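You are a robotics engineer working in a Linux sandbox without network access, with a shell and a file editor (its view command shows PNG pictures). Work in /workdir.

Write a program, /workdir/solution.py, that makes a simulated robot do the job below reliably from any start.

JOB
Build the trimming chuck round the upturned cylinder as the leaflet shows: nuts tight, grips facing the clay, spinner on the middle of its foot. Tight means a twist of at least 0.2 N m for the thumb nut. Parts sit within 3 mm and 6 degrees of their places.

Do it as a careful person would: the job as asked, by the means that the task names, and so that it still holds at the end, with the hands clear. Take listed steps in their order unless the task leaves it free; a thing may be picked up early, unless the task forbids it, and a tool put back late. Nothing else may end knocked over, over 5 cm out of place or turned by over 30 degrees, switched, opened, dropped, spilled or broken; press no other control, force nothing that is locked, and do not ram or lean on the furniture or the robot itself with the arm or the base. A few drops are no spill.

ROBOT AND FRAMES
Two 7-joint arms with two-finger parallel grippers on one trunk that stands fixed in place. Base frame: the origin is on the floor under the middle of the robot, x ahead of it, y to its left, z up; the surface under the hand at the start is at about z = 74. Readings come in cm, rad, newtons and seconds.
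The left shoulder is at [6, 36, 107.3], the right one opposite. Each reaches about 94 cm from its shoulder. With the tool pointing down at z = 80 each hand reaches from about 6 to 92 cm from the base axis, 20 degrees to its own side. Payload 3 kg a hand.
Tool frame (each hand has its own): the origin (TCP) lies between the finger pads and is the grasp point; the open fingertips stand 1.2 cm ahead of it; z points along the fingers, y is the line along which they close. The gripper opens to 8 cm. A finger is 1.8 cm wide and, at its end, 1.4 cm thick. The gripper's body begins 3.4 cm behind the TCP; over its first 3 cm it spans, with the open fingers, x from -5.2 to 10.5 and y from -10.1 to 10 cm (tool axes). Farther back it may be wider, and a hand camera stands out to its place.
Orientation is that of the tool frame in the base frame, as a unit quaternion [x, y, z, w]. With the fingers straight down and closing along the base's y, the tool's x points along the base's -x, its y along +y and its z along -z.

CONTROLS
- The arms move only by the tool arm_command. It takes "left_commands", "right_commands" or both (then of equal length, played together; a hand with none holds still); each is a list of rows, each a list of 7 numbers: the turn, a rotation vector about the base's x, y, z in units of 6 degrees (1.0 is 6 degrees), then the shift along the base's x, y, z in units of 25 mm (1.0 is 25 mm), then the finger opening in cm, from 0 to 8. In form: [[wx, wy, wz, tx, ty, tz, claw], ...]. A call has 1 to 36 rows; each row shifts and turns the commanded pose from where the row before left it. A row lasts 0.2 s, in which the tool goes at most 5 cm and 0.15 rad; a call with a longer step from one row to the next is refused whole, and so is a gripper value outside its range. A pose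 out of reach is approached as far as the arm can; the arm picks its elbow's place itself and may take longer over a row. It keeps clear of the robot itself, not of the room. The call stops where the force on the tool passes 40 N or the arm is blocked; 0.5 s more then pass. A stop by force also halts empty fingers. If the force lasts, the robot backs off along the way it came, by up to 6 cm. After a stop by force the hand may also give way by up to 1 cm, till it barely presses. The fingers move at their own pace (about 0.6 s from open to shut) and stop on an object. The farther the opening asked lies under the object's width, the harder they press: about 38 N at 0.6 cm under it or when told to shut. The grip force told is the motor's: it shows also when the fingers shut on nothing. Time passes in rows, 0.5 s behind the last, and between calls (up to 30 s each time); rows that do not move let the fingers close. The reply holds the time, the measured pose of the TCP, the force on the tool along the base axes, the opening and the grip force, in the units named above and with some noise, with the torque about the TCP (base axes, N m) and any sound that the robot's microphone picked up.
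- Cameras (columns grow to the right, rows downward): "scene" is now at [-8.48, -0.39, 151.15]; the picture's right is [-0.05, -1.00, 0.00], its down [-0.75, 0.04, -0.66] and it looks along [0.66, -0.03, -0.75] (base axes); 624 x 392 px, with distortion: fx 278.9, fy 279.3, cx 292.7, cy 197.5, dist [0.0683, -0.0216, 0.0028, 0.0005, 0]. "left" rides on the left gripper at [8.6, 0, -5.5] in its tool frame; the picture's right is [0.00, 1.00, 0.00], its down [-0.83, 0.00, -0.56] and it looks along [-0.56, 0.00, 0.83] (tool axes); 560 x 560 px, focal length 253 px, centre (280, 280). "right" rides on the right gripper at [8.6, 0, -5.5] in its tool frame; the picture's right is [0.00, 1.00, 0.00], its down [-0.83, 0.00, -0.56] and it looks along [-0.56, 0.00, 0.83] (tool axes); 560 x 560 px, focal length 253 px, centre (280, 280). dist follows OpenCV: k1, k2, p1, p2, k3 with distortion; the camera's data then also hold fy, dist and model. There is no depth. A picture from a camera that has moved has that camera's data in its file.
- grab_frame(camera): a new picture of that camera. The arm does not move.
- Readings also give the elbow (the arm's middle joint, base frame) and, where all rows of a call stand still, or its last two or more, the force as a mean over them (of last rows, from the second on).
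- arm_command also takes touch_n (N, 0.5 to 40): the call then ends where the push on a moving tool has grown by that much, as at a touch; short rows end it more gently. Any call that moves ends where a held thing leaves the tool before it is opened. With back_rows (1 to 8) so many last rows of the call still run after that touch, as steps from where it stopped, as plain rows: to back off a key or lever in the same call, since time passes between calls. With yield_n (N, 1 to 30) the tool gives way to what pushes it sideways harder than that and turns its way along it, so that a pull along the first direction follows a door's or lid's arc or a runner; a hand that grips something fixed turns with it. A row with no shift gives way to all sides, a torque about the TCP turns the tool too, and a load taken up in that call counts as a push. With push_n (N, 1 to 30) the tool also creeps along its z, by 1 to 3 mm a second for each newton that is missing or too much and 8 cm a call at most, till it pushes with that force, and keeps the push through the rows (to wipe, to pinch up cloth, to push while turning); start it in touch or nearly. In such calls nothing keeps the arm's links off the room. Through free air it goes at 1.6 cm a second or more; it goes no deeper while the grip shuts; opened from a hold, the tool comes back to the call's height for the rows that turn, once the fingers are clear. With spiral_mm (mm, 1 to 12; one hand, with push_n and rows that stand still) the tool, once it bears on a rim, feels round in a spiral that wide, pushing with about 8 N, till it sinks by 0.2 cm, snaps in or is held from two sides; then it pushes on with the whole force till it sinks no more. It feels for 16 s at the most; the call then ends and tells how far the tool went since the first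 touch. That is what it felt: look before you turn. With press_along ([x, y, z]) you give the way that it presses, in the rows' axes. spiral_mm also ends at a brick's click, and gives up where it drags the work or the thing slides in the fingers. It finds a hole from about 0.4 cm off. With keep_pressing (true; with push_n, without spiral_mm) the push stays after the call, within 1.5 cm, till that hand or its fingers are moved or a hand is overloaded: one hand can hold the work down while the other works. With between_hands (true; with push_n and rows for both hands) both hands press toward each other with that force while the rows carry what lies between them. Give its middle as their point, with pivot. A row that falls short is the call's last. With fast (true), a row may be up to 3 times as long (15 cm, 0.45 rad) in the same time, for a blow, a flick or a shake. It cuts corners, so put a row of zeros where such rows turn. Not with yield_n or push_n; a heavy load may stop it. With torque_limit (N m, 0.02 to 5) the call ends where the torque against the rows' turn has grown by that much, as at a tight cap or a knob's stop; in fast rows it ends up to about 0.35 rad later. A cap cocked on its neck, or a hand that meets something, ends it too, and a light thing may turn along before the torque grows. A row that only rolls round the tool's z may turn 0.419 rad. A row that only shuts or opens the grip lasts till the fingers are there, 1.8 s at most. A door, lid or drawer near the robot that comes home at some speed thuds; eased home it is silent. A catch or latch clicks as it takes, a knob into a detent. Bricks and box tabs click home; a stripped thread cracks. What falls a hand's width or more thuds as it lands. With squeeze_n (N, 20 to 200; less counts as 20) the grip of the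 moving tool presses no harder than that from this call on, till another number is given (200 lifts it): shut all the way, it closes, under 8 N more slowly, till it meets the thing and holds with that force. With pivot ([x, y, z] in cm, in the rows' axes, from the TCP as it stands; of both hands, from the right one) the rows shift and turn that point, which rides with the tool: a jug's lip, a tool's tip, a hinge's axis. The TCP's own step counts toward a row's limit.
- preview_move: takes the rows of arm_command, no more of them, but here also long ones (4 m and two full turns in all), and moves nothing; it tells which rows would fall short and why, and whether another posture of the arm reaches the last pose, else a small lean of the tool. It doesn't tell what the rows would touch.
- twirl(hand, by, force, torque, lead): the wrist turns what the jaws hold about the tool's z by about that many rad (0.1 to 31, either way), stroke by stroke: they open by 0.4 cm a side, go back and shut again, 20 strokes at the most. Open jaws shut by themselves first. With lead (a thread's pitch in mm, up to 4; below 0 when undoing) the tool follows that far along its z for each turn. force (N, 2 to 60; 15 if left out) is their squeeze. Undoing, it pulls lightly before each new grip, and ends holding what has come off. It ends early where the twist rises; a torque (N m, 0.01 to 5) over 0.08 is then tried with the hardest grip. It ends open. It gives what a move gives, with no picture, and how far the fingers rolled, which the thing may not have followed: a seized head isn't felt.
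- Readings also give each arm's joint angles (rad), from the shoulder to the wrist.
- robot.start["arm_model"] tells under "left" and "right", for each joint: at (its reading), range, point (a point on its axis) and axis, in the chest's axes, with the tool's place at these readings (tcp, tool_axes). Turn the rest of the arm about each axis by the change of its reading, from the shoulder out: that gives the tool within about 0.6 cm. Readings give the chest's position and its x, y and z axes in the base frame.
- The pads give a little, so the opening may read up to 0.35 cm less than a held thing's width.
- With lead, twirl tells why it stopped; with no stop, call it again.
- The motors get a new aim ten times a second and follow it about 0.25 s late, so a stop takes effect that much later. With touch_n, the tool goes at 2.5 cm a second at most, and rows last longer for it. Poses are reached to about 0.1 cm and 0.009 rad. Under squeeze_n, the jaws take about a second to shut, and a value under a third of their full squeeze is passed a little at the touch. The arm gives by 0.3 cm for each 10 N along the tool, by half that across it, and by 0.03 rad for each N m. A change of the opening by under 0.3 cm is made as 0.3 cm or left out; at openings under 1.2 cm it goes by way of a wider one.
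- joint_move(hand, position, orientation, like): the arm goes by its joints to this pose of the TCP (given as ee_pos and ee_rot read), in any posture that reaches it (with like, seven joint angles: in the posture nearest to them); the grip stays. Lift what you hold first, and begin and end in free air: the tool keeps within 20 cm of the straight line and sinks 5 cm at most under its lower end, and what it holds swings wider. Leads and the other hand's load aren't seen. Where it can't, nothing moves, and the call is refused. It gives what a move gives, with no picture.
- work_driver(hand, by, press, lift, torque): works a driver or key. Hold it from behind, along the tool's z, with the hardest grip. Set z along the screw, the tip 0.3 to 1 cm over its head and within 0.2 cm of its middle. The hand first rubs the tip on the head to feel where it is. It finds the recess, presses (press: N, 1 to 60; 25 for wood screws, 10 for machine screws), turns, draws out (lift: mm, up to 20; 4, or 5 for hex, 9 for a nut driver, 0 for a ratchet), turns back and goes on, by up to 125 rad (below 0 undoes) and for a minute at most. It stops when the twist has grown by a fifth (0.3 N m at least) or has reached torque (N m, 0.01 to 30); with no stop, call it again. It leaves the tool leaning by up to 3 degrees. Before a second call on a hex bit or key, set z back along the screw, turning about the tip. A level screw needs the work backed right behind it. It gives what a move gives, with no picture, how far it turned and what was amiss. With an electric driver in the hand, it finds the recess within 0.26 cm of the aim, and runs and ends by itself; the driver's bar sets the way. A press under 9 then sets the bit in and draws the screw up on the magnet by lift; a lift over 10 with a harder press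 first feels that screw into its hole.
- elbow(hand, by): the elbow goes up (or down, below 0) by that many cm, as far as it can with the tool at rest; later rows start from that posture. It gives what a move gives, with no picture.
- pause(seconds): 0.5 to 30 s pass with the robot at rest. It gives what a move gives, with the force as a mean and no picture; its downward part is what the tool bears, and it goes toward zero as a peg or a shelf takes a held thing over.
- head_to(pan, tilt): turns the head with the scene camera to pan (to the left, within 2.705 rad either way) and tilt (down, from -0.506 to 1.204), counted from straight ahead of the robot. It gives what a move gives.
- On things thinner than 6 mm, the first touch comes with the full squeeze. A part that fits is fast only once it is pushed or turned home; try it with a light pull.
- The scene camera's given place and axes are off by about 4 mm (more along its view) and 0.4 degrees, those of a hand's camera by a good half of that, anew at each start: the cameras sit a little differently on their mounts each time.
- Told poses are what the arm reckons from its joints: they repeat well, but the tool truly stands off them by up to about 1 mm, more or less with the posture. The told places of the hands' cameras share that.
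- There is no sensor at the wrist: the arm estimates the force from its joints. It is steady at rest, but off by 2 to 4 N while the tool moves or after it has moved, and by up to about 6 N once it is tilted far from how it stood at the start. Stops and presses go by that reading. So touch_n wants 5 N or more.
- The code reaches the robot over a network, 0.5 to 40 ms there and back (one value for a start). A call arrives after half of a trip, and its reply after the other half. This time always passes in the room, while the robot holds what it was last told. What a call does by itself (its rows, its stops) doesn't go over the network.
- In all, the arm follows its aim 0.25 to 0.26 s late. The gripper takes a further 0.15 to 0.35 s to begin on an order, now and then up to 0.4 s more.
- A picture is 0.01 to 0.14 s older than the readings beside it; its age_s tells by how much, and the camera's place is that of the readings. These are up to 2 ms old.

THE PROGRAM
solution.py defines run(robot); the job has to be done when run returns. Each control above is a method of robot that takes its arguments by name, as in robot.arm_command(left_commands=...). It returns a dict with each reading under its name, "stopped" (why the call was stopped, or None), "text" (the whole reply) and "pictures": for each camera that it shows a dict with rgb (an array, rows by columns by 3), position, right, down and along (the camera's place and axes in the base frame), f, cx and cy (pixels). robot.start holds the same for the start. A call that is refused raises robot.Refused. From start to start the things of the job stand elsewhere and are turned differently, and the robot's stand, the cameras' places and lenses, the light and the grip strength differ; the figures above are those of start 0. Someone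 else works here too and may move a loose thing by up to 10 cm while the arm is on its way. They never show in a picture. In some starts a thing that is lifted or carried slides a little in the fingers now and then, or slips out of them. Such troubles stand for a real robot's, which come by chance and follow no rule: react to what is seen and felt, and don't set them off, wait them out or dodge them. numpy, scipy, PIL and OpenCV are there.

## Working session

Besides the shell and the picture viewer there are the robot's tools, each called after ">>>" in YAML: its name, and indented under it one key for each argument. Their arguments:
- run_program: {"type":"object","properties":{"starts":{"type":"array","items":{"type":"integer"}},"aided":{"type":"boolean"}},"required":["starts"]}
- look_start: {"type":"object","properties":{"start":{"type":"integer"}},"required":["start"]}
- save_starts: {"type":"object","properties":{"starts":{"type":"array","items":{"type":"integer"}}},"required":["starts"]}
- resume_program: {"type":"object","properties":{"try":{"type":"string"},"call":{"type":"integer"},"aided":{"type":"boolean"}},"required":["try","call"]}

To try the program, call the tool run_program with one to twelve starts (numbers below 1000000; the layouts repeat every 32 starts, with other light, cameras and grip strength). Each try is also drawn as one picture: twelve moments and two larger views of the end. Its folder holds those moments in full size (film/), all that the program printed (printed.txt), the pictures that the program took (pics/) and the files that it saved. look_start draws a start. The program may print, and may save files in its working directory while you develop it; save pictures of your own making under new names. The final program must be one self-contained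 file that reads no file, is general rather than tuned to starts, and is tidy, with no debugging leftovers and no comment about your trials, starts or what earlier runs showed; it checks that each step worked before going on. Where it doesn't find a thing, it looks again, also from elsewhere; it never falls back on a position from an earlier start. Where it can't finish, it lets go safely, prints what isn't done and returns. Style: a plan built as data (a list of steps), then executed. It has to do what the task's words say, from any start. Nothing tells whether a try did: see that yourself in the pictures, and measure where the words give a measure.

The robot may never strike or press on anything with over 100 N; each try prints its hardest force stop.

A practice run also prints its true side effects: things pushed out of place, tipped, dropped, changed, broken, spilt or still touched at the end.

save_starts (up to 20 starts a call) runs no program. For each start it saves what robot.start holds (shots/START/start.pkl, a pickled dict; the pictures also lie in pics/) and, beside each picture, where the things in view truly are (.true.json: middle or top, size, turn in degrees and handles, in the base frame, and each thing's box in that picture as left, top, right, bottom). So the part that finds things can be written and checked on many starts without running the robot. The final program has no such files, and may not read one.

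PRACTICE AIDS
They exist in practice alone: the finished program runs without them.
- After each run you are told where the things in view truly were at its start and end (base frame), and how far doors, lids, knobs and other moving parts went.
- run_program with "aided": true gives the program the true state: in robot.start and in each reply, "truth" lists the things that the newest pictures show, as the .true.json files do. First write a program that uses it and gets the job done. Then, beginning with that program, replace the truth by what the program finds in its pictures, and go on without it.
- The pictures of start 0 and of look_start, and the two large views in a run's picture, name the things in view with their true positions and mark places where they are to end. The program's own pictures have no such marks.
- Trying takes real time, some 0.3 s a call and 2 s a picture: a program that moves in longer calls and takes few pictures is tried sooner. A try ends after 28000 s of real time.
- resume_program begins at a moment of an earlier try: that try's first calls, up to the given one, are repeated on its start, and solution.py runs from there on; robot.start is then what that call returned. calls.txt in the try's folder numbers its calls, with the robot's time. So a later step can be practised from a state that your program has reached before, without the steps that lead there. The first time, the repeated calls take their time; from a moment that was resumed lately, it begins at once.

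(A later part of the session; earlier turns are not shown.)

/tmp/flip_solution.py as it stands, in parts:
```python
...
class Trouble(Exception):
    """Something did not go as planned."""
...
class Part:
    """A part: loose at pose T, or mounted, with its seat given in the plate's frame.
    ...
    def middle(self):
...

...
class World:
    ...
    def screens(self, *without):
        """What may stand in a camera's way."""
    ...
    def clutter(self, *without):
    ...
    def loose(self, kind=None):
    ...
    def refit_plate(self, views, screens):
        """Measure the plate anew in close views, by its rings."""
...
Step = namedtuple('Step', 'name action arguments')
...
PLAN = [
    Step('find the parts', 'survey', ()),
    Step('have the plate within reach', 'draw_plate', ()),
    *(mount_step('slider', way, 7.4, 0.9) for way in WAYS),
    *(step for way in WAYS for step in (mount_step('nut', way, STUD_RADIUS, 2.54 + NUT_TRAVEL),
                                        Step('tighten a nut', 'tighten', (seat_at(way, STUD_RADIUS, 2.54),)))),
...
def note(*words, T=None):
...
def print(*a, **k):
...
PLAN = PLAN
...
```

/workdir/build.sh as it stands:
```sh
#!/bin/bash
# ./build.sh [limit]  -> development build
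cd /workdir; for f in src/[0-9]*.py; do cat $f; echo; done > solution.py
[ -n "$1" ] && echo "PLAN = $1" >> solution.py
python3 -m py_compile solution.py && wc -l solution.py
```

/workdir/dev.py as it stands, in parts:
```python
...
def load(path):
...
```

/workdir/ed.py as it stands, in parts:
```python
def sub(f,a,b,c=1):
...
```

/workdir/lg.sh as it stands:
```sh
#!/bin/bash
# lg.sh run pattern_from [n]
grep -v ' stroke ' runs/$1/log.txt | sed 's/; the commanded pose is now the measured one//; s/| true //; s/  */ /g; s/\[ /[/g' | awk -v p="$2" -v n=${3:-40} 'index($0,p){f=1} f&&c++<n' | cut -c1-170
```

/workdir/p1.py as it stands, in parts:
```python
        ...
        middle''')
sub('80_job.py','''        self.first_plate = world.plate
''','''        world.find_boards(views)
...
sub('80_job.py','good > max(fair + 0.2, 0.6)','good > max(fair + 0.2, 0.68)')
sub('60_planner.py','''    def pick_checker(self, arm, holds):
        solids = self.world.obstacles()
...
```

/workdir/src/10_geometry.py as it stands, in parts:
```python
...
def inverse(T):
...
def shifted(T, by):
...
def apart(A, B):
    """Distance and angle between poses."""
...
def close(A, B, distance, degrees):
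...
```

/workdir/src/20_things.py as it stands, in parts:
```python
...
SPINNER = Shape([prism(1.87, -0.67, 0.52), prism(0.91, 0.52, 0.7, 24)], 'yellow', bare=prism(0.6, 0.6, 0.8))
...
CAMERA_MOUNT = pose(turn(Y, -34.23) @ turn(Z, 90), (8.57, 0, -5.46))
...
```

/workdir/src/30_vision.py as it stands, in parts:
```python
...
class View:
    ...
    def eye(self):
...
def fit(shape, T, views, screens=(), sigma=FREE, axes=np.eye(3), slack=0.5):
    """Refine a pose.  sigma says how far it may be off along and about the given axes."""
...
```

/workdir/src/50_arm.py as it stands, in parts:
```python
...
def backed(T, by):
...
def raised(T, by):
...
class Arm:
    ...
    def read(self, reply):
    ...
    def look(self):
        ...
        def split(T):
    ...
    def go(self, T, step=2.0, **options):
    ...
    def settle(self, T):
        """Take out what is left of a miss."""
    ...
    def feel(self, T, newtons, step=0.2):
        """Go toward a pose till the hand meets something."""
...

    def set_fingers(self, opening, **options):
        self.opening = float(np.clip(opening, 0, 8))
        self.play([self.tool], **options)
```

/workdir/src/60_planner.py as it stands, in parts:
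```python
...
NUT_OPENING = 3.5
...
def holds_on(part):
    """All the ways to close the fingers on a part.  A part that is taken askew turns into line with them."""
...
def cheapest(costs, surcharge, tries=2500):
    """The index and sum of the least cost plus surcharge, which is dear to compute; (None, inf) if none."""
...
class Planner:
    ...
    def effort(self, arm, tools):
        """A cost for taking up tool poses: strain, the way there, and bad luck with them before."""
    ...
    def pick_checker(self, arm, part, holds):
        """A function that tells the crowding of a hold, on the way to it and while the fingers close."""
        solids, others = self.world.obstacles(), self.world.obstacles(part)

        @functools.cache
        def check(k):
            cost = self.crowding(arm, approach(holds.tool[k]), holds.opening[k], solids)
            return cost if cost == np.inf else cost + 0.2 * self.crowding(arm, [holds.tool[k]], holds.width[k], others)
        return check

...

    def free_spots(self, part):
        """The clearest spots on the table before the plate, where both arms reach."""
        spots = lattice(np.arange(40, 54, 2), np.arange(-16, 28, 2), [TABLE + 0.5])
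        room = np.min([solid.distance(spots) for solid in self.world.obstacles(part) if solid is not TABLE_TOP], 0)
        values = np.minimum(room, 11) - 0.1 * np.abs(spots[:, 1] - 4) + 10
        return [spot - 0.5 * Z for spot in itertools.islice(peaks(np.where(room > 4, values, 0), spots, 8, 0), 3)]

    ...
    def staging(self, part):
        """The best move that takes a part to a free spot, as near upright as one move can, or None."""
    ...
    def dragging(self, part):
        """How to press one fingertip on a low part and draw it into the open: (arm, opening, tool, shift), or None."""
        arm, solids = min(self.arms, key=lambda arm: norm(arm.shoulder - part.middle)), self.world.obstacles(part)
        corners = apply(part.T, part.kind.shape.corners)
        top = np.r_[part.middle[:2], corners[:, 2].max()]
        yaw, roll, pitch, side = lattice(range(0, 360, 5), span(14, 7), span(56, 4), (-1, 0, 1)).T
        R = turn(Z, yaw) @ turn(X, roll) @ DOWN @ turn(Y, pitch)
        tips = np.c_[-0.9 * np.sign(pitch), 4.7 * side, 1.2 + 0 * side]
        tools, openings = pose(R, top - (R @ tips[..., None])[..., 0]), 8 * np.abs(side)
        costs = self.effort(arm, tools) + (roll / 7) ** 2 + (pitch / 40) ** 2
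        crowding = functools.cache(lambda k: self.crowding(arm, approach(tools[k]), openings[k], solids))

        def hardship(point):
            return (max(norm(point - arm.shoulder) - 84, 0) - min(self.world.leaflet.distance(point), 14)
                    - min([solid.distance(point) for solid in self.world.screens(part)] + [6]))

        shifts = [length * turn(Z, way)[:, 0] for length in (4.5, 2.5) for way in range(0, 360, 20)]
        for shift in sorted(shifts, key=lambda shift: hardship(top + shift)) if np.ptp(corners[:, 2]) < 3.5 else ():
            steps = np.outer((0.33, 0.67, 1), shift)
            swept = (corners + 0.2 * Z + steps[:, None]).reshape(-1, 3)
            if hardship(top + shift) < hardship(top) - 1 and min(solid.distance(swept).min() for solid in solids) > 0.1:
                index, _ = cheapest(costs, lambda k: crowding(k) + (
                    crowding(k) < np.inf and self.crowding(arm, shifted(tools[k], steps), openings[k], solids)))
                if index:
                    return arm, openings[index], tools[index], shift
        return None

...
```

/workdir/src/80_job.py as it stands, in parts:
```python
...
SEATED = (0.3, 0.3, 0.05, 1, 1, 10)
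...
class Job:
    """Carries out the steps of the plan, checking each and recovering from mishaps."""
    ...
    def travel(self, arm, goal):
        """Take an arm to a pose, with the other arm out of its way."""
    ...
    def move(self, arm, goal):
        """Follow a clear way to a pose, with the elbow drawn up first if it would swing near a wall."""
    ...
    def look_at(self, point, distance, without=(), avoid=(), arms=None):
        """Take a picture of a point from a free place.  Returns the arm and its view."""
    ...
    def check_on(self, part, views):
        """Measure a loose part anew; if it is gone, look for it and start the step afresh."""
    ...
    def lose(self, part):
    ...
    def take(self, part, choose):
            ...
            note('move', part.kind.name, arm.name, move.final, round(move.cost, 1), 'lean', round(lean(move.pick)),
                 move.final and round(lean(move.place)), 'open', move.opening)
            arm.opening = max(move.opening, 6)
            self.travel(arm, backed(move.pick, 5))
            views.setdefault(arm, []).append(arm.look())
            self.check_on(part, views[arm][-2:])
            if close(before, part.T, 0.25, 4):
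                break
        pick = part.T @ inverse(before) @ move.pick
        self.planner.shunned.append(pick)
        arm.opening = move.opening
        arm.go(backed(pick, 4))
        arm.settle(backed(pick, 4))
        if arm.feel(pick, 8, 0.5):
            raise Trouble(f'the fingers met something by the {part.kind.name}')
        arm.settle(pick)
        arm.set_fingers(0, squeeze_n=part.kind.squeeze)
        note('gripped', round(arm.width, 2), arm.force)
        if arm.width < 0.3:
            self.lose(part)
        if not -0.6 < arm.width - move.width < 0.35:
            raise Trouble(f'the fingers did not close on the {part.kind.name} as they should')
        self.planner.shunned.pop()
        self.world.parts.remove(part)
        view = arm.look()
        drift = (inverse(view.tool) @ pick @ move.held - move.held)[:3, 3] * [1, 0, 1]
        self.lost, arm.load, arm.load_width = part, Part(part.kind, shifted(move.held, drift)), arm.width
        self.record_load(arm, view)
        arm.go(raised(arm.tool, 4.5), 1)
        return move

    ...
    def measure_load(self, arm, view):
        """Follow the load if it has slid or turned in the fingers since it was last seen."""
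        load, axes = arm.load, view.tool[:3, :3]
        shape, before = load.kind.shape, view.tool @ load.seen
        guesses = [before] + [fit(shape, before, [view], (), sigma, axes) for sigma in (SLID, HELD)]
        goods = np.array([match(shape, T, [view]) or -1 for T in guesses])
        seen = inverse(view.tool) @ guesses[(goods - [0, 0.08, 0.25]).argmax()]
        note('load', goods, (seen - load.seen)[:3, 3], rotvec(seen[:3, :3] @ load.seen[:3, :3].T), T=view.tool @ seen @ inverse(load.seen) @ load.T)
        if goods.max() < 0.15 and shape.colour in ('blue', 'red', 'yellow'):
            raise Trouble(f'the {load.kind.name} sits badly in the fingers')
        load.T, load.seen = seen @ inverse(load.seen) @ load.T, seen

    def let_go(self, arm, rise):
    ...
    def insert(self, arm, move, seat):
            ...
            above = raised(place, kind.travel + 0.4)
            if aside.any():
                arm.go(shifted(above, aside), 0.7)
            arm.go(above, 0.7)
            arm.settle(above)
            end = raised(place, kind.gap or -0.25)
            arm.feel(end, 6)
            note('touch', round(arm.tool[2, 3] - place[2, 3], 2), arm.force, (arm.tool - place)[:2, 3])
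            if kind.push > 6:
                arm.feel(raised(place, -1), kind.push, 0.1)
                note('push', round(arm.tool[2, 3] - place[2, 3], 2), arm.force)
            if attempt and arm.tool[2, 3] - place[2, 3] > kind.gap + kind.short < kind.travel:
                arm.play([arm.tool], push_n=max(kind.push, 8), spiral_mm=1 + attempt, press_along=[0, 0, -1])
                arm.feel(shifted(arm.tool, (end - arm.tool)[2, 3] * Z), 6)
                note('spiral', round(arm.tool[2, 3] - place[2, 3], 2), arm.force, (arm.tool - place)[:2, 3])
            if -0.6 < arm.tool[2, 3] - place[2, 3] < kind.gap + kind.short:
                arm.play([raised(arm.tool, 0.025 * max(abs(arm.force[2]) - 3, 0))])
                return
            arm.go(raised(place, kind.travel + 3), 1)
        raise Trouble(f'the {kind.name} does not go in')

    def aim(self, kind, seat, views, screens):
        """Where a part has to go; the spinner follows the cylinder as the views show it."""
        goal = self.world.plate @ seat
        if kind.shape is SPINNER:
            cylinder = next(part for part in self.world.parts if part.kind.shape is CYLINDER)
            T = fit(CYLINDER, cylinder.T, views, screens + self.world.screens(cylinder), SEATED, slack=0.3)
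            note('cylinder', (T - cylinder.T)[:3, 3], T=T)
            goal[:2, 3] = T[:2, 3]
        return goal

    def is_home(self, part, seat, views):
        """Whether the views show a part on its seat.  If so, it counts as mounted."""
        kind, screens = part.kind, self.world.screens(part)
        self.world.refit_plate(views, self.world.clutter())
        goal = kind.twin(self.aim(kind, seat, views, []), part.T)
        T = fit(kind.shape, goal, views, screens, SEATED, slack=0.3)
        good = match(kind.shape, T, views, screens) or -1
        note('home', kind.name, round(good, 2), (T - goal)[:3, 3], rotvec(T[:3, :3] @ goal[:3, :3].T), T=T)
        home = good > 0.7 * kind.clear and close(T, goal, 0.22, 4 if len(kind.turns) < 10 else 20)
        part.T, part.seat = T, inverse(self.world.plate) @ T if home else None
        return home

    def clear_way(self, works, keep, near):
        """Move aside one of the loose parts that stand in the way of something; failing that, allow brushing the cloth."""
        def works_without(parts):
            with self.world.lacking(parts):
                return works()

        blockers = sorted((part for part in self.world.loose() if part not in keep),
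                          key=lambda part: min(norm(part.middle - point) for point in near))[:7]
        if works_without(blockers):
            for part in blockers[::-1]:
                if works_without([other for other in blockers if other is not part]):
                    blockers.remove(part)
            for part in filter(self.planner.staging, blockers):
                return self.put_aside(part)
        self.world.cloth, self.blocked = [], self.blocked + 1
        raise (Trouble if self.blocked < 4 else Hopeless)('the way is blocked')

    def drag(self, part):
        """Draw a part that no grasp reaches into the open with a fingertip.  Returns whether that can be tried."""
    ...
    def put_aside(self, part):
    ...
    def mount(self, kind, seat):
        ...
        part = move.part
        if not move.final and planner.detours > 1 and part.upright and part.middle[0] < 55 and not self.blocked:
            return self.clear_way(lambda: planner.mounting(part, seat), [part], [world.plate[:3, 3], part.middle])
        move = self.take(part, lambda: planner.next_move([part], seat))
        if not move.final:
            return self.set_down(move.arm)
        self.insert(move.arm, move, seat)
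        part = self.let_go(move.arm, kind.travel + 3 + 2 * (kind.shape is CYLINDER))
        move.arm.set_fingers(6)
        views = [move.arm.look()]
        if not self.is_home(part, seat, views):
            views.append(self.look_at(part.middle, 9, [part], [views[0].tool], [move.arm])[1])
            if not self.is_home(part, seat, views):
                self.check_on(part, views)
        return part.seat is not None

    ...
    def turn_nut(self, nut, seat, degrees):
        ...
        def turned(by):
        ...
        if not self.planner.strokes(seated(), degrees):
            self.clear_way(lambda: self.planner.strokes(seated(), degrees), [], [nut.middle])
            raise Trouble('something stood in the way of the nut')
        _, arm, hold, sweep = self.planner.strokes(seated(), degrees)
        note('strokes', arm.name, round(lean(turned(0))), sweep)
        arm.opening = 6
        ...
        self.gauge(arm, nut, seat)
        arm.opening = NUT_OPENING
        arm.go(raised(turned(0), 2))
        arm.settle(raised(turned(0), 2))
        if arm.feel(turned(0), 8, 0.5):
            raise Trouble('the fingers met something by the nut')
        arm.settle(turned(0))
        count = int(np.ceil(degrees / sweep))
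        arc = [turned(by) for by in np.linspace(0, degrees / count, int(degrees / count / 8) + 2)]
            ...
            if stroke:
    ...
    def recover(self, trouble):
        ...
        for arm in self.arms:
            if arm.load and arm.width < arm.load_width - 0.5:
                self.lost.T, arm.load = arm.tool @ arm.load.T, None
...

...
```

```bash
cd /workdir; ./lg.sh 028_start59 'mount a nut -120' 110 | grep -v -e ' plate ' -e gauge -e strokes | cut -c1-140
```

```text
[818s c436 p58] ===== mount a nut -120 
[823s c438 p59] follow nut 1.06 0.07 0.04 | at [92.14 39.29 74.74] yaw 21 tilt 0
[844s c440 p60] follow rod 0.86 0.06 0.01 | at [80.97 39.47 77.9 ] yaw 0 tilt 0
[844s c440 p60] move rod left False 5.1 lean 0 False open 3.0 
[846s c442 p61] follow rod 0.69 0.03 0.23 | at [80.96 39.5 77.9 ] yaw 0 tilt 0
[855s c449 p61] gripped 1.18 [-0.5 0. -0.7] 
[855s c450 p62] record 0.61 0.44 [0.06 0. -0. ] [0.03 0.33 -0.02] | at [81.01 39.5 77.9 ] yaw 1 tilt 0
[856s c451 p62] set down 0 [40. 3.93 79.01] 
[875s c459 p63] follow nut 1.01 0.02 0.65 | at [92.16 39.29 74.74] yaw 22 tilt 0
[875s c459 p63] drag left 0.0 32.68 [0.76 0.64 0.12] [-2.25 3.9 0. ] 
[886s c462 p63] pressed 0.04 [0.5 0.6 -0.4] 
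[890s c463 p63] dragged [-2.23 3.77 -1.42] [2.8 -2.7 6.9] 
[894s c466 p64] follow nut -0.77 2.32 6.41 | at [91.3 41.33 74.74] yaw -8 tilt 0
[894s c466 p64] !!! mount a nut: the nut is not where it was 
[901s c472 p66] follow nut 0.98 0.02 4.17 | at [92.79 39.27 74.74] yaw 18 tilt 0
[901s c472 p66] drag left 0.0 36.58 [0.7 0.7 0.12] [-2.25 3.9 0. ] 
[912s c475 p66] pressed 0.06 [0. 0.7 0.4] 
[917s c476 p66] dragged [-2.18 3.79 -0.58] [2.9 -2.6 5.7] 
[921s c479 p67] follow nut -0.33 2.18 90.4 | at [91.77 41.43 75.22] yaw -45 tilt 90
[921s c479 p67] !!! mount a nut: the nut is not where it was 
[928s c485 p69] follow nut 1.05 0.04 4.68 | at [93.14 40.03 74.74] yaw 18 tilt 0
[928s c485 p69] drag left 8.0 36.58 [-0. -0.99 0.12] [-2.25 3.9 0. ] 
[945s c488 p69] pressed -0.01 [-1.2 0.2 0.6] 
[950s c489 p69] dragged [-2.09 3.66 -0.09] [1. -2.3 4.8] 
[957s c492 p70] follow nut 0.92 0.53 1.49 | at [91.17 43.43 74.74] yaw 17 tilt 0
[959s c494 p71] follow nut 0.86 0.04 1.9 | at [91.21 43.44 74.74] yaw 15 tilt 0
[959s c494 p71] !!! mount a nut: the nut cannot be taken 
[965s c498 p72] follow nut 0.85 0.01 1.08 | at [91.2 43.43 74.74] yaw 16 tilt 0
[968s c500 p73] follow nut 0.84 0.02 0.25 | at [91.19 43.41 74.74] yaw 16 tilt 0
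[968s c500 p73] !!! mount a nut: the nut cannot be taken 
[974s c504 p74] follow nut 0.86 0.04 0.17 | at [91.19 43.45 74.74] yaw 15 tilt 0
[974s c504 p74] drag left 8.0 20.0 [-0.64 0.77 0. ] [-2.25 3.9 0. ] 
[986s c507 p74] pressed -0.08 [0.7 -0.5 0.1] 
[991s c508 p74] dragged [-2.01 3.73 -0.17] [3.1 -2.2 7. ] 
[994s c511 p75] follow nut 0.99 0.28 0.51 | at [89.03 47.08 74.74] yaw 16 tilt 0
[994s c511 p75] move nut left True 4.4 lean 16 16 open 4.3 
[998s c513 p76] follow nut 0.9 0.04 1.08 | at [89.01 47.12 74.72] yaw 17 tilt 0
[1008s c520 p76] gripped 2.43 [-0.8 -0.7 -0.8] 
[1008s c521 p77] record 0.98 0.53 [0.12 0.01 -0.05] [0.32 -0.44 0.45] | at [89.05 47.21 74.72] yaw 17 tilt 1
[1013s c524 p78] load [0.86 0.87 0.91] [0. 0. 0.] [-0. 0. -0.] | at [65.42 5.97 83.1 ] yaw 52 tilt 0
[1019s c528 p78] touch 0.01 [-0.2 0.7 -0.6] [-0.04 0. ] 
[1024s c533 p79] home nut 0.9 [-0.09 -0.01 0.02] [-0.17 -0.06 -1.1 ] | at [65.1 5.81 79.33] yaw 51 tilt 0
[1024s c533 p79] ===== tighten a nut -120 
[1235s c612 p83] lag 24 
[1235s c612 p83] ===== mount a cushion 0 
[1246s c615 p84] follow cushion 0.74 0.12 3.62 | at [76.96 -6.04 75.37] yaw 1 tilt 0
[1246s c615 p84] move cushion right True 2.9 lean 8 8 open 7.56 
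[1250s c617 p85] follow cushion 0.72 0.01 0.16 | at [76.96 -6.04 75.38] yaw 1 tilt 0
[1258s c623 p85] gripped 5.4 [0.5 -1.9 0.1] 
[1258s c624 p86] record 0.8 0.12 [-0.24 0.02 0.11] [-0.47 -1.82 0.1 ] | at [76.96 -6.02 75.38] yaw 1 tilt 0
[1264s c627 p87] load [0.75 0.75 0.74] [0. 0. 0.] [0. -0. -0.] | at [71.03 13.25 80.31] yaw 67 tilt 0
[1270s c631 p87] touch 0.35 [-0.2 -0.3 0.8] [0.05 -0.09] 
[1274s c636 p88] home cushion 0.67 [0.06 0. -0.03] [-0.88 0.48 -0.27] | at [71.02 13.32 76.69] yaw 67 tilt 1
[1274s c636 p88] ===== mount a rod 0 
[1278s c638 p89] follow rod 0.84 0.09 0.62 | at [40.14 3.92 77. ] yaw 1 tilt 0
[1278s c638 p89] move rod left True 0.9 lean 0 0 open 3.0 
[1279s c639 p89] elbow [18.49 -24.6 135.2 ] [18.51 -24.51 135.2 ] 
[1285s c642 p90] follow rod 0.65 0.22 0.3 | at [40.33 3.81 77. ] yaw 0 tilt 0
[1294s c649 p90] gripped 1.18 [-0.3 0.3 0.1] 
[1294s c650 p91] record 0.62 0.01 [0.18 0. -0.16] [-0.02 -0.37 0.01] | at [40.33 3.8 77. ] yaw 0 tilt 1
[1299s c653 p92] load [0.58 0.58 0.59] [0. -0. 0.] [0. -0. -0.] | at [76.39 12.66 84.13] yaw -7 tilt 1
[1306s c657 p92] touch -0.19 [2.9 0.3 0.3] [0.05 -0.04] 
[1311s c662 p93] home rod 0.65 [-0.06 -0. 0. ] [-0.02 -0.09 -0.75] | at [76.32 12.5 79.44] yaw -8 tilt 0
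[1311s c662 p93] ===== mount a rod 120 
[1314s c664 p94] follow rod 0.38 0.34 0.49 | at [81.07 33.25 77.9 ] yaw 1 tilt 0
[1314s c664 p94] move rod left True 0.5 lean 0 0 open 3.0 
[1316s c666 p95] follow rod 0.22 0.23 0.08 | at [80.83 33.25 77.9 ] yaw 1 tilt 0
[1316s c666 p95] !!! mount a rod: the rod is not where it was 
[1328s c672 p97] follow rod 0.22 0.36 0.62 | at [80.71 46.24 77.91] yaw 1 tilt 0
[1328s c672 p97] !!! mount a rod: the rod is not where it was 
[1338s c678 p99] follow rod 0.63 0.07 0.49 | at [80.42 47.19 77.92] yaw 2 tilt 0
[1338s c678 p99] move rod left True 0.5 lean 0 0 open 3.0 
[1340s c680 p100] follow rod 0.55 0.03 0.4 | at [80.45 47.19 77.92] yaw 2 tilt 0
[1348s c686 p100] gripped 1.18 [0.3 -1. 0.9] 
[1348s c687 p101] record 0.46 -0.11 [0.21 0.01 -0.22] [0.06 -0.21 -0.06] | at [80.45 47.17 77.92] yaw 2 tilt 0
[1353s c690 p102] load [0.47 0.41 0.45] [0. -0. 0.] [0. -0. -0.] | at [68.99 18.25 84.21] yaw 22 tilt 0
[1358s c692 p102] touch -0.22 [-0.3 -0.5 0.7] [0.16 0.04] 
[1364s c697 p103] home rod 0.55 [0.03 0.01 0.01] [0.1 0.01 1.02] | at [69.02 18.23 79.42] yaw 23 tilt 0
[1364s c697 p103] ===== mount a rod -120 
[1367s c699 p104] follow rod -0.73 0.19 21.73 | at [87.5 5.21 74.55] yaw 0 tilt 90
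[1367s c699 p104] !!! mount a rod: the rod is not where it was 
[1378s c707 p107] follow rod 0.14 0.32 0.16 | at [81. 33.55 77.9 ] yaw 0 tilt 0
[1378s c707 p107] !!! mount a rod: the rod is not where it was 
[1393s c713 p109] follow rod -0.0 0.46 8.85 | at [69.61 22.59 77.08] yaw 12 tilt 90
[1393s c713 p109] !!! mount a rod: the rod is not where it was 
[1411s c719 p111] follow rod 0.19 0.33 0.28 | at [81. 33.56 77.9 ] yaw 0 tilt 0
[1411s c719 p111] !!! mount a rod: the rod is not where it was 
[1425s c725 p113] follow rod 0.67 0.1 0.24 | at [80.99 34.09 77.92] yaw 3 tilt 0
[1425s c725 p113] move rod left True 0.7 lean 0 0 open 3.0 
[1428s c727 p114] follow rod 0.5 0.23 0.42 | at [80.93 34.22 78.11] yaw 3 tilt 0
[1438s c734 p114] gripped 1.18 [-0.2 -1. -2. ] 
[1438s c735 p115] record 0.34 0.27 [0.13 -0. -0.07] [0.15 0.43 -0.08] | at [80.93 34.27 78.11] yaw 3 tilt 0
```

```bash
cd /workdir; ./lg.sh 028_start33 'mount a cylinder' 75 | cut -c1-140
```

```text
[1175s c601 p85] ===== mount a cylinder 0 
[1181s c604 p86] follow cylinder -0.59 2.2 89.96 | at [63.16 -26.05 77.64] yaw -56 tilt 90
[1181s c604 p86] !!! mount a cylinder: the cylinder is not where it was 
[1187s c610 p88] follow cylinder 0.51 0.03 5.42 | at [67.5 -22.66 79.16] yaw -2 tilt 0
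[1187s c610 p88] move cylinder right True 0.4 lean 0 0 open 7.2 
[1189s c612 p89] follow cylinder 0.47 0.03 2.36 | at [67.53 -22.65 79.16] yaw 1 tilt 0
[1198s c619 p89] gripped 5.35 [0.6 1.4 0.2] 
[1198s c620 p90] record 0.41 0.1 [-0.05 0. 0.07] [0.3 -0.27 -0.07] | at [67.52 -22.56 79.16] yaw -14 tilt 1
[1203s c623 p91] load [0.45 0.45 0.54] [0. 0. 0.] [-0. -0. 0.] | at [70.23 4.1 84.25] yaw -14 tilt 0
[1203s c623 p91] plate 0.8 0.15 0.07 
[1208s c627 p91] touch 0.1 [-0.2 0.9 1.1] [0.02 0.03] 
[1213s c632 p92] plate 0.77 0.08 0.04 
[1213s c632 p92] home cylinder 0.64 [0.04 0. 0.01] [0.14 -0.02 1.29] | at [70.15 4.12 81.38] yaw -13 tilt 0
[1213s c632 p92] ===== mount a grip 0 
[1216s c634 p93] follow grip 0.93 0.22 0.59 | at [70.69 -35.28 75.57] yaw 125 tilt 18
[1216s c634 p93] move grip right True 2.7 lean 19 1 open 4.2 
[1222s c636 p94] follow grip 0.84 0.21 0.91 | at [70.8 -35.25 75.4 ] yaw 125 tilt 18
[1233s c643 p94] gripped 2.27 [2. 1.1 0.2] 
[1233s c644 p95] record 1.07 0.4 [-0.25 0.01 0.08] [-0.24 -1.09 -0.12] | at [70.77 -35.26 75.39] yaw 126 tilt 18
[1240s c647 p96] load [0.77 0.74 0.8 ] [0. 0. 0.] [0. 0. -0.] | at [75.18 4.32 86.13] yaw 1 tilt 0
[1240s c647 p96] plate 0.77 0.03 0.08 
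[1246s c652 p96] touch 1.16 [0. 0.9 1.4] [0.05 0.08] 
[1250s c653 p96] push 0.35 [-0.3 2. -0.7] 
[1252s c655 p97] load [0.39 0.37 0.79] [0.25 0. -0.13] [0.17 -0.1 0.09] | at [74.58 4.17 86.31] yaw 1 tilt 0
[1252s c655 p97] plate 0.72 0.03 0.02 
[1258s c660 p97] touch 1.44 [1.3 0.2 0.8] [0.03 0.06] 
[1263s c661 p97] push 1.41 [1.1 0.2 3.7] 
[1281s c663 p97] spiral 1.43 [0.5 1.5 1.6] [-0.03 0.18] 
[1282s c665 p98] load [0.81 0.94 0.94] [-0. 0. -0.01] [0. 0. 0.] | at [74.76 4.25 86.06] yaw 1 tilt 0
[1282s c665 p98] plate 0.73 0.01 0.02 
[1288s c669 p98] touch 1.4 [0.8 1.2 0. ] [0.07 0.08] 
[1292s c670 p98] push 1.4 [-1.1 1.7 3.2] 
[1310s c672 p98] spiral 1.42 [0.7 2.2 0.8] [0.19 0.3 ] 
[1312s c673 p98] !!! mount a grip: the grip does not go in 
[1314s c675 p98] set down 0 [41.23 3.99 75.69] 
[1328s c683 p99] follow grip 1.0 0.25 0.03 | at [40.25 3.95 74.98] yaw 0 tilt 0
[1328s c683 p99] move grip left True 1.1 lean 0 0 open 4.2 
[1330s c684 p99] elbow [18.6 -22.91 134.5 ] [18.6 -22.91 134.5 ] 
[1337s c687 p100] follow grip 0.87 0.09 0.17 | at [40.34 3.98 74.98] yaw 0 tilt 0
[1345s c692 p100] gripped 2.27 [-0.8 0.1 1.7] 
[1345s c693 p101] record 0.97 0.39 [-0.32 -0.01 0.2 ] [0.15 -0.72 -0.69] | at [40.34 3.99 74.98] yaw 1 tilt 0
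[1350s c696 p102] load [0.9 0.96 0.93] [-0. -0. 0.] [0. 0. 0.] | at [75.28 4.2 86.19] yaw 1 tilt 0
[1350s c696 p102] plate 0.69 0.1 0.06 
[1354s c699 p102] touch 1.21 [-0.1 0.3 -0.5] [0.03 -0.06] 
[1358s c700 p102] push -0.0 [-1.7 0. 0. ] 
[1364s c705 p103] plate 0.65 0.03 0.02 
[1364s c705 p103] home grip 0.6 [-0.1 -0.05 0. ] [0.03 -0.02 0.54] | at [74.81 4.2 81.73] yaw 2 tilt 0
[1364s c705 p103] ===== mount a grip 120 
[1370s c708 p104] follow grip 1.05 0.09 1.89 | at [75.39 -35.49 75.35] yaw 90 tilt 20
[1370s c708 p104] move grip right True 1.9 lean 16 4 open 4.2 
[1376s c710 p105] follow grip 1.01 0.02 0.86 | at [75.4 -35.48 75.36] yaw 90 tilt 19
[1386s c717 p105] gripped 2.27 [0. 0.8 -0.1] 
[1386s c718 p106] record 0.8 0.27 [-0.23 0.01 0.07] [-0.03 -0.06 0.28] | at [75.43 -35.48 75.36] yaw 91 tilt 20
[1391s c721 p107] load [0.53 0.68 0.99] [-0.03 -0. 0.06] [-0.21 -1.57 -0.26] | at [67.6 8.56 86.11] yaw 121 tilt 2
[1391s c721 p107] plate 0.81 0.12 0.08 
[1398s c726 p107] touch 1.19 [0.2 -0.1 0.2] [0.07 0.05] 
[1403s c727 p107] push -0.08 [-1.9 -2.5 16.9] 
[1408s c732 p108] plate 0.76 0.03 0.07 
[1408s c732 p108] home grip 0.58 [0.01 -0.08 0. ] [0.02 0.02 0.04] | at [67.69 8.05 81.74] yaw 121 tilt 0
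[1408s c732 p108] ===== mount a grip -120 
[1412s c734 p109] follow grip 0.76 0.15 1.05 | at [77.35 -11.82 75.23] yaw -167 tilt 26
[1412s c734 p109] move grip right False 8.1 lean 10 False open 5.6 
[1416s c736 p110] follow grip 0.76 0.18 0.37 | at [77.4 -11.92 75.37] yaw -167 tilt 26
[1427s c743 p110] gripped 3.59 [0.3 0.2 2.3] 
[1427s c744 p111] record 0.7 0.57 [0.05 -0.01 -0.04] [-0.55 0.23 0.03] | at [77.39 -11.92 75.37] yaw -167 tilt 26
[1428s c745 p111] set down 15 [39.78 3.64 76.11] 
[1443s c753 p112] follow grip 0.85 0.09 0.88 | at [39.97 3.89 74.98] yaw 151 tilt 0
[1443s c753 p112] move grip right True 1.1 lean 0 0 open 4.2 
[1448s c755 p113] follow grip 0.81 0.06 0.12 | at [39.93 3.94 74.96] yaw 151 tilt 0
[1456s c760 p113] gripped 2.27 [0.5 0.2 0.4] 
[1456s c761 p114] record 0.71 0.61 [0.02 0.01 -0.03] [-0.21 -0.39 0.36] | at [39.93 3.95 74.96] yaw 151 tilt 0
[1460s c763 p114] SOUND heard thud 
[1460s c763 p114] STOP stopped in row 12 (right hand): the held thing left the tool 
[1460s c763 p114] !!! mount a grip: the right arm did not get there: stopped in row 12 (right hand): the held thing left the tool 
[1468s c770 p116] follow grip 1.11 0.04 0.09 | at [47.19 -2.8 74.98] yaw 18 tilt 0
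```

```bash
cd /workdir; cat > z4.py <<'E'
import glob,re,numpy as np
for f in sorted(glob.glob('runs/02[0-9]_*/log.txt')):
    L=open(f).read().split('\n'); step=''
    for i,l in enumerate(L):
        if '=====' in l: step=l.split('=====')[1].split()[-2]
        if '] load [' in l:
            v=re.findall(r'\[([^\]]*)\]',l); g,d,r=[np.array(x.split(),float) for x in v[1:4]]
            if np.abs(d).max()>0.1 or np.abs(r).max()>3:
                t=[x for x in L[i+1:i+6] if '] touch' in x]
                print(f[5:-8],step,v[0].split()[-1],g,d,r.round(),'touch',t[0].split()[4] if t else None,l.split('|')[1][:50] if 'true' in l else '')
E
python3 z4.py
```

```text
020_start3 rod p66 [-0.19 -0.08  0.07] [0.   0.   0.15] [ 0. -0. -0.] touch -0.01  true rod err [ 0.06  0.06 -0.13] yaw -57/-147.0 t
020_start9 slider p26 [-0.13  0.62  0.73] [ 0.   -0.    0.24] [ 0. -0. -0.] touch 0.08  true slider err [ 0.09 -0.   -0.03] yaw 114/114.0
020_start9 grip p133 [0.09 0.51 0.88] [-0.19  0.03  0.26] [ 0. -3.  0.] touch -0.3  true grip err [ 0.21  0.05 -0.23] yaw -6/-6.0 til
020_start9 grip p139 [-0.05  0.61  0.96] [-0.26  0.02  0.29] [ 0. -3. -0.] touch -0.28  true grip err [ 0.21  0.04 -0.28] yaw -6/-6.0 til
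020_start9 grip p145 [0.12 0.39 0.82] [-0.16  0.03  0.24] [ 0. -3.  1.] touch -0.25  true grip err [ 0.12  0.1  -0.33] yaw -7/-6.0 til
020_start9 grip p151 [0.31 0.5  0.88] [-0.34  0.03  0.26] [ 0. -1. -0.] touch -0.26  true grip err [ 0.25 -0.02 -0.35] yaw -5/-6.0 til
020_start9 grip p158 [0.05 0.5  0.9 ] [-0.33  0.03  0.34] [ 0. -4.  0.] touch -0.27  true grip err [ 0.2   0.07 -0.37] yaw -6/-6.0 til
020_start9 grip p164 [-0.01  0.6   0.99] [-0.33  0.03  0.37] [ 0. -2.  0.] touch -0.25  true grip err [ 0.18  0.05 -0.27] yaw -6/-6.0 til
020_start9 grip p170 [0.47 0.48 0.79] [-0.18  0.04  0.13] [ 0. -2.  1.] touch -0.16  true grip err [ 0.17  0.05 -0.23] yaw -6/-6.0 til
020_start9 grip p176 [0.37 0.42 0.79] [-0.27  0.03  0.17] [ 0. -2.  0.] touch -0.26  true grip err [ 0.26 -0.01 -0.32] yaw -6/-6.0 til
020_start9 grip p182 [0.33 0.57 0.98] [-0.15  0.04  0.18] [ 0. -0.  0.] touch -0.28  true grip err [ 0.17 -0.02 -0.3 ] yaw -6/-6.0 til
020_start9 grip p188 [0.31 0.56 0.91] [-0.23  0.03  0.27] [-0. -1.  0.] touch -0.29  true grip err [ 0.18  0.01 -0.32] yaw -6/-6.0 til
024_start16 slider p27 [0.31 0.41 0.94] [0.07 0.01 0.11] [-0.  2. -0.] touch 2.93  true slider err [-0.06 -0.01 -0.02] yaw 7/6.0 til
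025_start20 cushion p66 [0.46 0.45 0.78] [-0.19 -0.01  0.21] [ 0. -3. -0.] touch 0.31 
025_start21 nut p50 [-0.16  1.02  1.  ] [-0.    0.    0.37] [-0.  0. -0.] touch 0.03 
025_start21 grip p120 [0.02 0.55 0.75] [0.01 0.01 0.14] [-0.  3. -0.] touch 1.15 
025_start23 slider p20 [0.31 0.32 0.78] [0.   0.   0.17] [-0.  4. -0.] touch -0.0 
025_start25 slider p28 [-0.14  0.5   0.7 ] [0.   0.   0.35] [ 0. -1.  0.] touch 0.03 
025_start25 spinner p116 [0.18 0.26 0.7 ] [-0.13  0.02  0.02] [ 0.  3. -0.] touch 0.07 
025_start26 spinner p117 [-0.39  0.71  0.81] [0.   0.   0.57] [ 0.  0. -0.] touch 0.1 
025_start29 rod p74 [0.13 0.39 0.44] [-0.   -0.   -0.11] [-0.  0. -0.] touch 1.82 
025_start30 slider p30 [0.01 0.78 0.76] [-0.    0.    0.16] [0. 0. 0.] touch 0.01 
028_start33 grip p97 [0.39 0.37 0.79] [ 0.25  0.   -0.13] [ 0. -0.  0.] touch 1.44 
028_start36 slider p24 [0.11 0.21 0.75] [-0.03  0.    0.13] [ 0. -3.  0.] touch 0.03 
028_start36 rod p86 [0.09 0.42 0.67] [-0.06  0.02  0.25] [0. 7. 0.] touch 1.63 
028_start41 spinner p119 [0.53 0.58 0.98] [-0.19 -0.01  0.07] [-0.  3.  0.] touch -0.03 
028_start45 nut p45 [-0.24  0.82  0.89] [-0.   -0.    0.22] [-0.  0. -0.] touch 0.54 
028_start45 grip p103 [0.02 0.48 0.74] [0.05 0.   0.12] [ 0.  2. -0.] touch 1.41 
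028_start47 nut p68 [-0.15  1.17  1.18] [-0.    0.    0.27] [ 0. -0.  0.] touch 0.66 
028_start47 grip p108 [0.3  0.85 1.11] [-0.11  0.01  0.19] [-0. -3.  0.] touch 1.21 
028_start48 rod p92 [0.53 0.61 0.83] [ 0.13 -0.    0.01] [-0.  2.  0.] touch 1.81 
028_start59 nut p35 [0.01 1.18 1.23] [ 0.   -0.    0.23] [-0. -0. -0.] touch 0.04 
028_start59 grip p138 [0.1  0.3  0.64] [-0.06  0.    0.15] [-0.  3.  0.] touch 1.27 
```

```bash
cd /workdir; grep -h '] push' runs/02[3-8]_*/log.txt | awk '{printf "%s ",$5}' | tr ' ' '\n' | sort -n | tr '\n' ' '; echo; grep -h 'home grip' runs/02[3-8]_*/log.txt | sed 's/\[ */[/g' | awk '{printf "%s/%s ",$6,$9}' | tr ' ' '\n' | sort -n | tr '\n' ' '; echo; for k in slider nut rod grip; do echo $k; cat runs/02[58]_*/log.txt | awk -v k=$k '/=====/{on=index($0,"mount a " k)} on&&/\] touch/{n++; if($5>0.5&&k!="grip"||$5>1.33)m++} on&&/\] spiral/{s++; if($5>0.5)f++} END{print n,m,s,f}'; done
```

```text
-0.2 -0.19 -0.17 -0.15 -0.14 -0.14 -0.14 -0.13 -0.12 -0.12 -0.12 -0.11 -0.11 -0.11 -0.1 -0.09 -0.09 -0.08 -0.08 -0.08 -0.08 -0.07 -0.07 -0.07 -0.06 -0.06 -0.05 -0.05 -0.05 -0.05 -0.05 -0.05 -0.04 -0.04 -0.04 -0.04 -0.03 -0.03 -0.03 -0.03 -0.02 -0.02 -0.01 -0.01 -0.01 -0.01 -0.01 -0.0 -0.0 -0.0 0.0 0.0 0.01 0.01 0.02 0.02 0.02 0.02 0.03 0.03 0.04 0.04 0.04 0.05 0.05 0.06 0.06 0.07 0.08 0.08 0.11 0.11 0.21 0.35 1.2 1.23 1.25 1.28 1.28 1.3 1.3 1.4 1.41 1.43 1.48 
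-1/0.] -1/0.] -0.08/0. 0.38/0. 0.43/0.01] 0.43/0.01] 0.44/0.01] 0.47/0. 0.49/0.01] 0.49/0.01] 0.5/0.01] 0.52/0.01] 0.54/0.01] 0.55/0. 0.55/0. 0.55/0.01] 0.56/0.01] 0.56/0.01] 0.57/0. 0.58/0. 0.58/0.01] 0.58/0.01] 0.59/-0. 0.59/0. 0.59/0. 0.59/0.01] 0.6/-0. 0.6/-0. 0.6/0. 0.61/0. 0.61/0.01] 0.63/0. 0.69/0.02] 0.7/0.01] 0.72/0. 0.72/0.01] 0.72/0.02] 0.73/0. 0.73/0.01] 0.73/0.01] 0.74/0.01] 0.76/0.02] 0.78/0. 0.78/0.01] 0.78/0.02] 0.79/0.01] 0.79/0.02] 0.8/0.03] 0.82/0.01] 0.83/0.02] 0.83/0.02] 0.84/0.02] 0.85/-0.01] 0.85/0. 0.86/-0.01] 0.86/-0.01] 0.86/0. 0.87/0.01] 0.87/0.03] 0.88/-0. 0.89/-0. 0.89/-0.01] 0.89/-0.01] 0.89/0. 0.9/0. 0.91/-0.02] 0.91/0.01] 0.92/-0. 0.92/0. 0.92/0. 0.92/0.01] 0.93/-0. 0.93/0. 0.95/-0. 0.95/-0.01] 0.95/0.02] 0.96/-0. 0.96/-0. 0.96/-0. 1.01/0.01] 
slider
85 14 6 
nut
88 24 14 
rod
96 45 16 1
grip
76 7 6 2
```

```bash
cd /workdir; python3 - <<'E'
from ed import sub
sub('80_job.py','''        pick = part.T @ inverse(before) @ move.pick
        self.planner.shunned.append(pick)
        arm.opening = move.opening
        arm.go(backed(pick, 4))
        arm.settle(backed(pick, 4))
        if arm.feel(pick, 8, 0.5):
            raise Trouble(f'the fingers met something by the {part.kind.name}')
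        arm.settle(pick)
        arm.set_fingers(0, squeeze_n=part.kind.squeeze)
        note('gripped', round(arm.width, 2), arm.force)
        if arm.width < 0.3:
            self.lose(part)
        if not -0.6 < arm.width - move.width < 0.35:
            raise Trouble(f'the fingers did not close on the {part.kind.name} as they should')
        self.planner.shunned.pop()
        self.world.parts.remove(part)
        view = arm.look()
        drift = (inverse(view.tool) @ pick @ move.held - move.held)[:3, 3] * [1, 0, 1]
        self.lost, arm.load, arm.load_width = part, Part(part.kind, shifted(move.held, drift)), arm.width
''','''        pick, held = part.T @ inverse(before) @ move.pick, move.held
        self.planner.shunned.append(pick)
        arm.straddle(pick, move.opening, 4)
        arm.set_fingers(0, squeeze_n=part.kind.squeeze)
        note('gripped', round(arm.width, 2), arm.force)
        if arm.width < 0.3:
            self.lose(part)
        if move.width + 0.35 <= arm.width < move.opening - 0.5 and apart(pick @ held, part.T)[1] > 8:
            held = inverse(pick) @ part.T  # taken askew, it has not turned into line
        elif not -0.6 < arm.width - move.width < 0.35:
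            raise Trouble(f'the fingers did not close on the {part.kind.name} as they should')
        self.planner.shunned.pop()
        self.world.parts.remove(part)
        view = arm.look()
        drift = (inverse(view.tool) @ pick @ held - held)[:3, 3] * [1, 0, 1]
        self.lost, arm.load, arm.load_width = part, Part(part.kind, shifted(held, drift)), arm.width
''')
sub('50_arm.py','''    def set_fingers(''','''    def straddle(self, T, opening, back):
        """Bring the open fingers round a thing, along the tool's axis from so far back."""
        self.opening = opening
        self.go(backed(T, back))
        self.settle(backed(T, back))
        if self.feel(T, 8, 0.5):
            raise Trouble(f'the {self.name} fingers met something')
        self.settle(T)

    def set_fingers(''')
sub('80_job.py','''        load.T, load.seen = seen @ inverse(load.seen) @ load.T, seen
''','''        change, sight = seen @ inverse(load.seen), seen[:3, 3] - CAMERA_MOUNT[:3, 3]
        load.T, load.seen = shifted(change, -sight * change[0, 3] / sight[0]) @ load.T, seen
''')
sub('80_job.py','''        """Follow the load if it has slid or turned in the fingers since it was last seen."""
''','''        """Follow the load if it has turned in the fingers or slid along them since it was last seen.

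        One picture tells little about the distance, so what looks like a slide across the fingers
        is taken back along the line of sight.
        """
''')
sub('80_job.py','''            if kind.push > 6:
                arm.feel(raised(place, -1), kind.push, 0.1)
                note('push', round(arm.tool[2, 3] - place[2, 3], 2), arm.force)
''','''            if kind.push > 6:
                arm.feel(raised(place, -1), kind.push, 0.1)
                note('push', round(arm.tool[2, 3] - place[2, 3], 2), arm.force)
                if 0.12 < arm.tool[2, 3] - place[2, 3] < kind.travel - 0.5:
                    arm.feel(raised(place, -1), kind.push + 7, 0.1)
                    note('push again', round(arm.tool[2, 3] - place[2, 3], 2), arm.force)
''')
sub('60_planner.py','''        tips = np.c_[-0.9 * np.sign(pitch), 4.7 * side, 1.2 + 0 * side]
''','''        tips = np.c_[-0.9 * np.sign(pitch), 4.7 * side - np.where(side, 0.65, 1.3) * np.sign(roll), 1.2 + 0 * side]
''')
sub('60_planner.py','''        def check(k):
            cost =''','''        def check(k):
            if sum(close(holds.tool[k], T, 1.5, 20) for T in self.shunned) > 2:
                return np.inf
            cost =''')
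sub('60_planner.py','''        """A function that tells the crowding of a hold, on the way to it and while the fingers close."""''',
'''        """A function that tells the crowding of a hold, on the way to it and while the fingers close.

        A hold that has failed three times is ruled out.
        """''')
sub('80_job.py','''        self.world.cloth, self.blocked = [], self.blocked + 1
''','''        self.world.cloth, self.planner.shunned, self.blocked = [], [], self.blocked + 1
''')
sub('80_job.py','arm.width < arm.load_width - 0.5','arm.width < 0.6 * arm.load_width')
sub('60_planner.py','''    def free_spots(''','''    def pinching(self, arm, part, before):
        """A hold on a part across the one with the tool at before, as (tool pose, opening), or None."""
        holds = holds_on(part)
        across = holds.exact * (np.abs(holds.tool[:, :3, 1] @ before[:3, 1]) < 0.3)
        index, _ = cheapest(np.where(across, holds.cost + self.effort(arm, holds.tool), np.inf),
                            self.pick_checker(arm, part, holds))
        return index and (holds.tool[index], holds.opening[index])

    def free_spots(''')
sub('80_job.py','''        move.arm.set_fingers(6)
        views = [move.arm.look()]
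''','''        move.arm.set_fingers(6)
        if kind.shape is SPINNER:
            self.centre(move.arm, part, seat)
        views = [move.arm.look()]
''')
sub('80_job.py','''    def is_home(self''','''    def centre(self, arm, part, seat):
        """The fingers centre a part along one line only: pinch it once more where it stands, across that line."""
        hold = self.planner.pinching(arm, part, arm.tool)
        if hold:
            tool, opening = hold
            self.travel(arm, backed(tool, 4))
            view = arm.look()
            self.world.refit_plate([view], self.world.clutter())
            tool = shifted(tool, (self.aim(part.kind, seat, [view], []) - part.T)[:3, 3] * [1, 1, 0])
            T = fit(part.kind.shape, part.T, [view], self.world.screens(part), SEATED, slack=0.3); note('centre', (T - self.aim(part.kind, seat, [view], []))[:3, 3] @ tool[:3, :3], T=T)
            arm.straddle(tool, opening, 2)
            arm.set_fingers(0, squeeze_n=20)
            arm.set_fingers(opening)
            arm.go(raised(arm.tool, 3), 1)

    def is_home(self''')
sub('80_job.py','''        """Where a part has to go; the spinner follows the cylinder as the views show it."""''','''        """Where a part has to go.  For the spinner, the cylinder as the views show it counts most."""''')
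sub('80_job.py','''            goal[:2, 3] = T[:2, 3]
''','''            goal[:2, 3] += 0.7 * (T - goal)[:2, 3]
''')
sub('80_job.py','''        arm.opening = NUT_OPENING
        arm.go(raised(turned(0), 2))
        arm.settle(raised(turned(0), 2))
        if arm.feel(turned(0), 8, 0.5):
            raise Trouble('the fingers met something by the nut')
        arm.settle(turned(0))
''','''        arm.straddle(turned(0), NUT_OPENING, 2 * Z)
''')
sub('50_arm.py','''    def straddle(self, T, opening, back):
        """Bring the open fingers round a thing, along the tool's axis from so far back."""
        self.opening = opening
        self.go(backed(T, back))
        self.settle(backed(T, back))
''','''    def straddle(self, T, opening, start):
        """Bring the open fingers round a thing, straight from a pose near it."""
        self.opening = opening
        self.go(start)
        self.settle(start)
''')
sub('80_job.py','arm.straddle(turned(0), NUT_OPENING, 2 * Z)','arm.straddle(turned(0), NUT_OPENING, raised(turned(0), 2))')
sub('80_job.py','arm.straddle(tool, opening, 2)','arm.straddle(tool, opening, backed(tool, 2))')
sub('80_job.py','arm.straddle(pick, move.opening, 4)','arm.straddle(pick, move.opening, backed(pick, 4))')
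E
./build.sh; grep -n -A3 "mount a grip -120" runs/028_start45/log.txt | head -3;  grep -n "mount a spinner" runs/028_start35/log.txt runs/028_start43/log.txt
```

```text
1960 solution.py
290:[1430s c756 p112] ===== mount a grip -120 
291-[1436s c759 p113] follow grip 1.06 0.11 1.67 | at [ 88.56 -12.7   74.98] yaw 106 tilt 0
292-[1436s c759 p113] drag right 8.0 32.0 [-0.98  0.17  0.  ] [-2.25 -3.9   0.  ] 
runs/028_start35/log.txt:316:[1557s c864 p104] ===== mount a spinner 0 
runs/028_start43/log.txt:279:[1416s c723 p106] ===== mount a spinner 0 
```

```bash
cd /workdir; cat > exp2.txt <<'E'
[PLAN[0], PLAN[11], PLAN[15], PLAN[19], Step('far', 'far', (np.eye(4),))]
def _far(self, _):
    part = max(self.world.loose(), key=lambda p: p.middle[0] - 100 * (p.kind.name == 'rod'))
    if part.middle[0] < 87: return True
    note('far', part.kind.name, T=part.T)
    self.check_on(part, [self.look_at(part.middle, 9, [part])[1]])
    if not self.planner.staging(part):
        if self.drag(part): return False
        return self.clear_way(lambda: self.planner.staging(part) or self.planner.dragging(part), [part], [part.middle])
    self.put_aside(part)
    return True
Job.far = _far
E
./build.sh "$(cat exp2.txt)"
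```

```text
1972 solution.py
```

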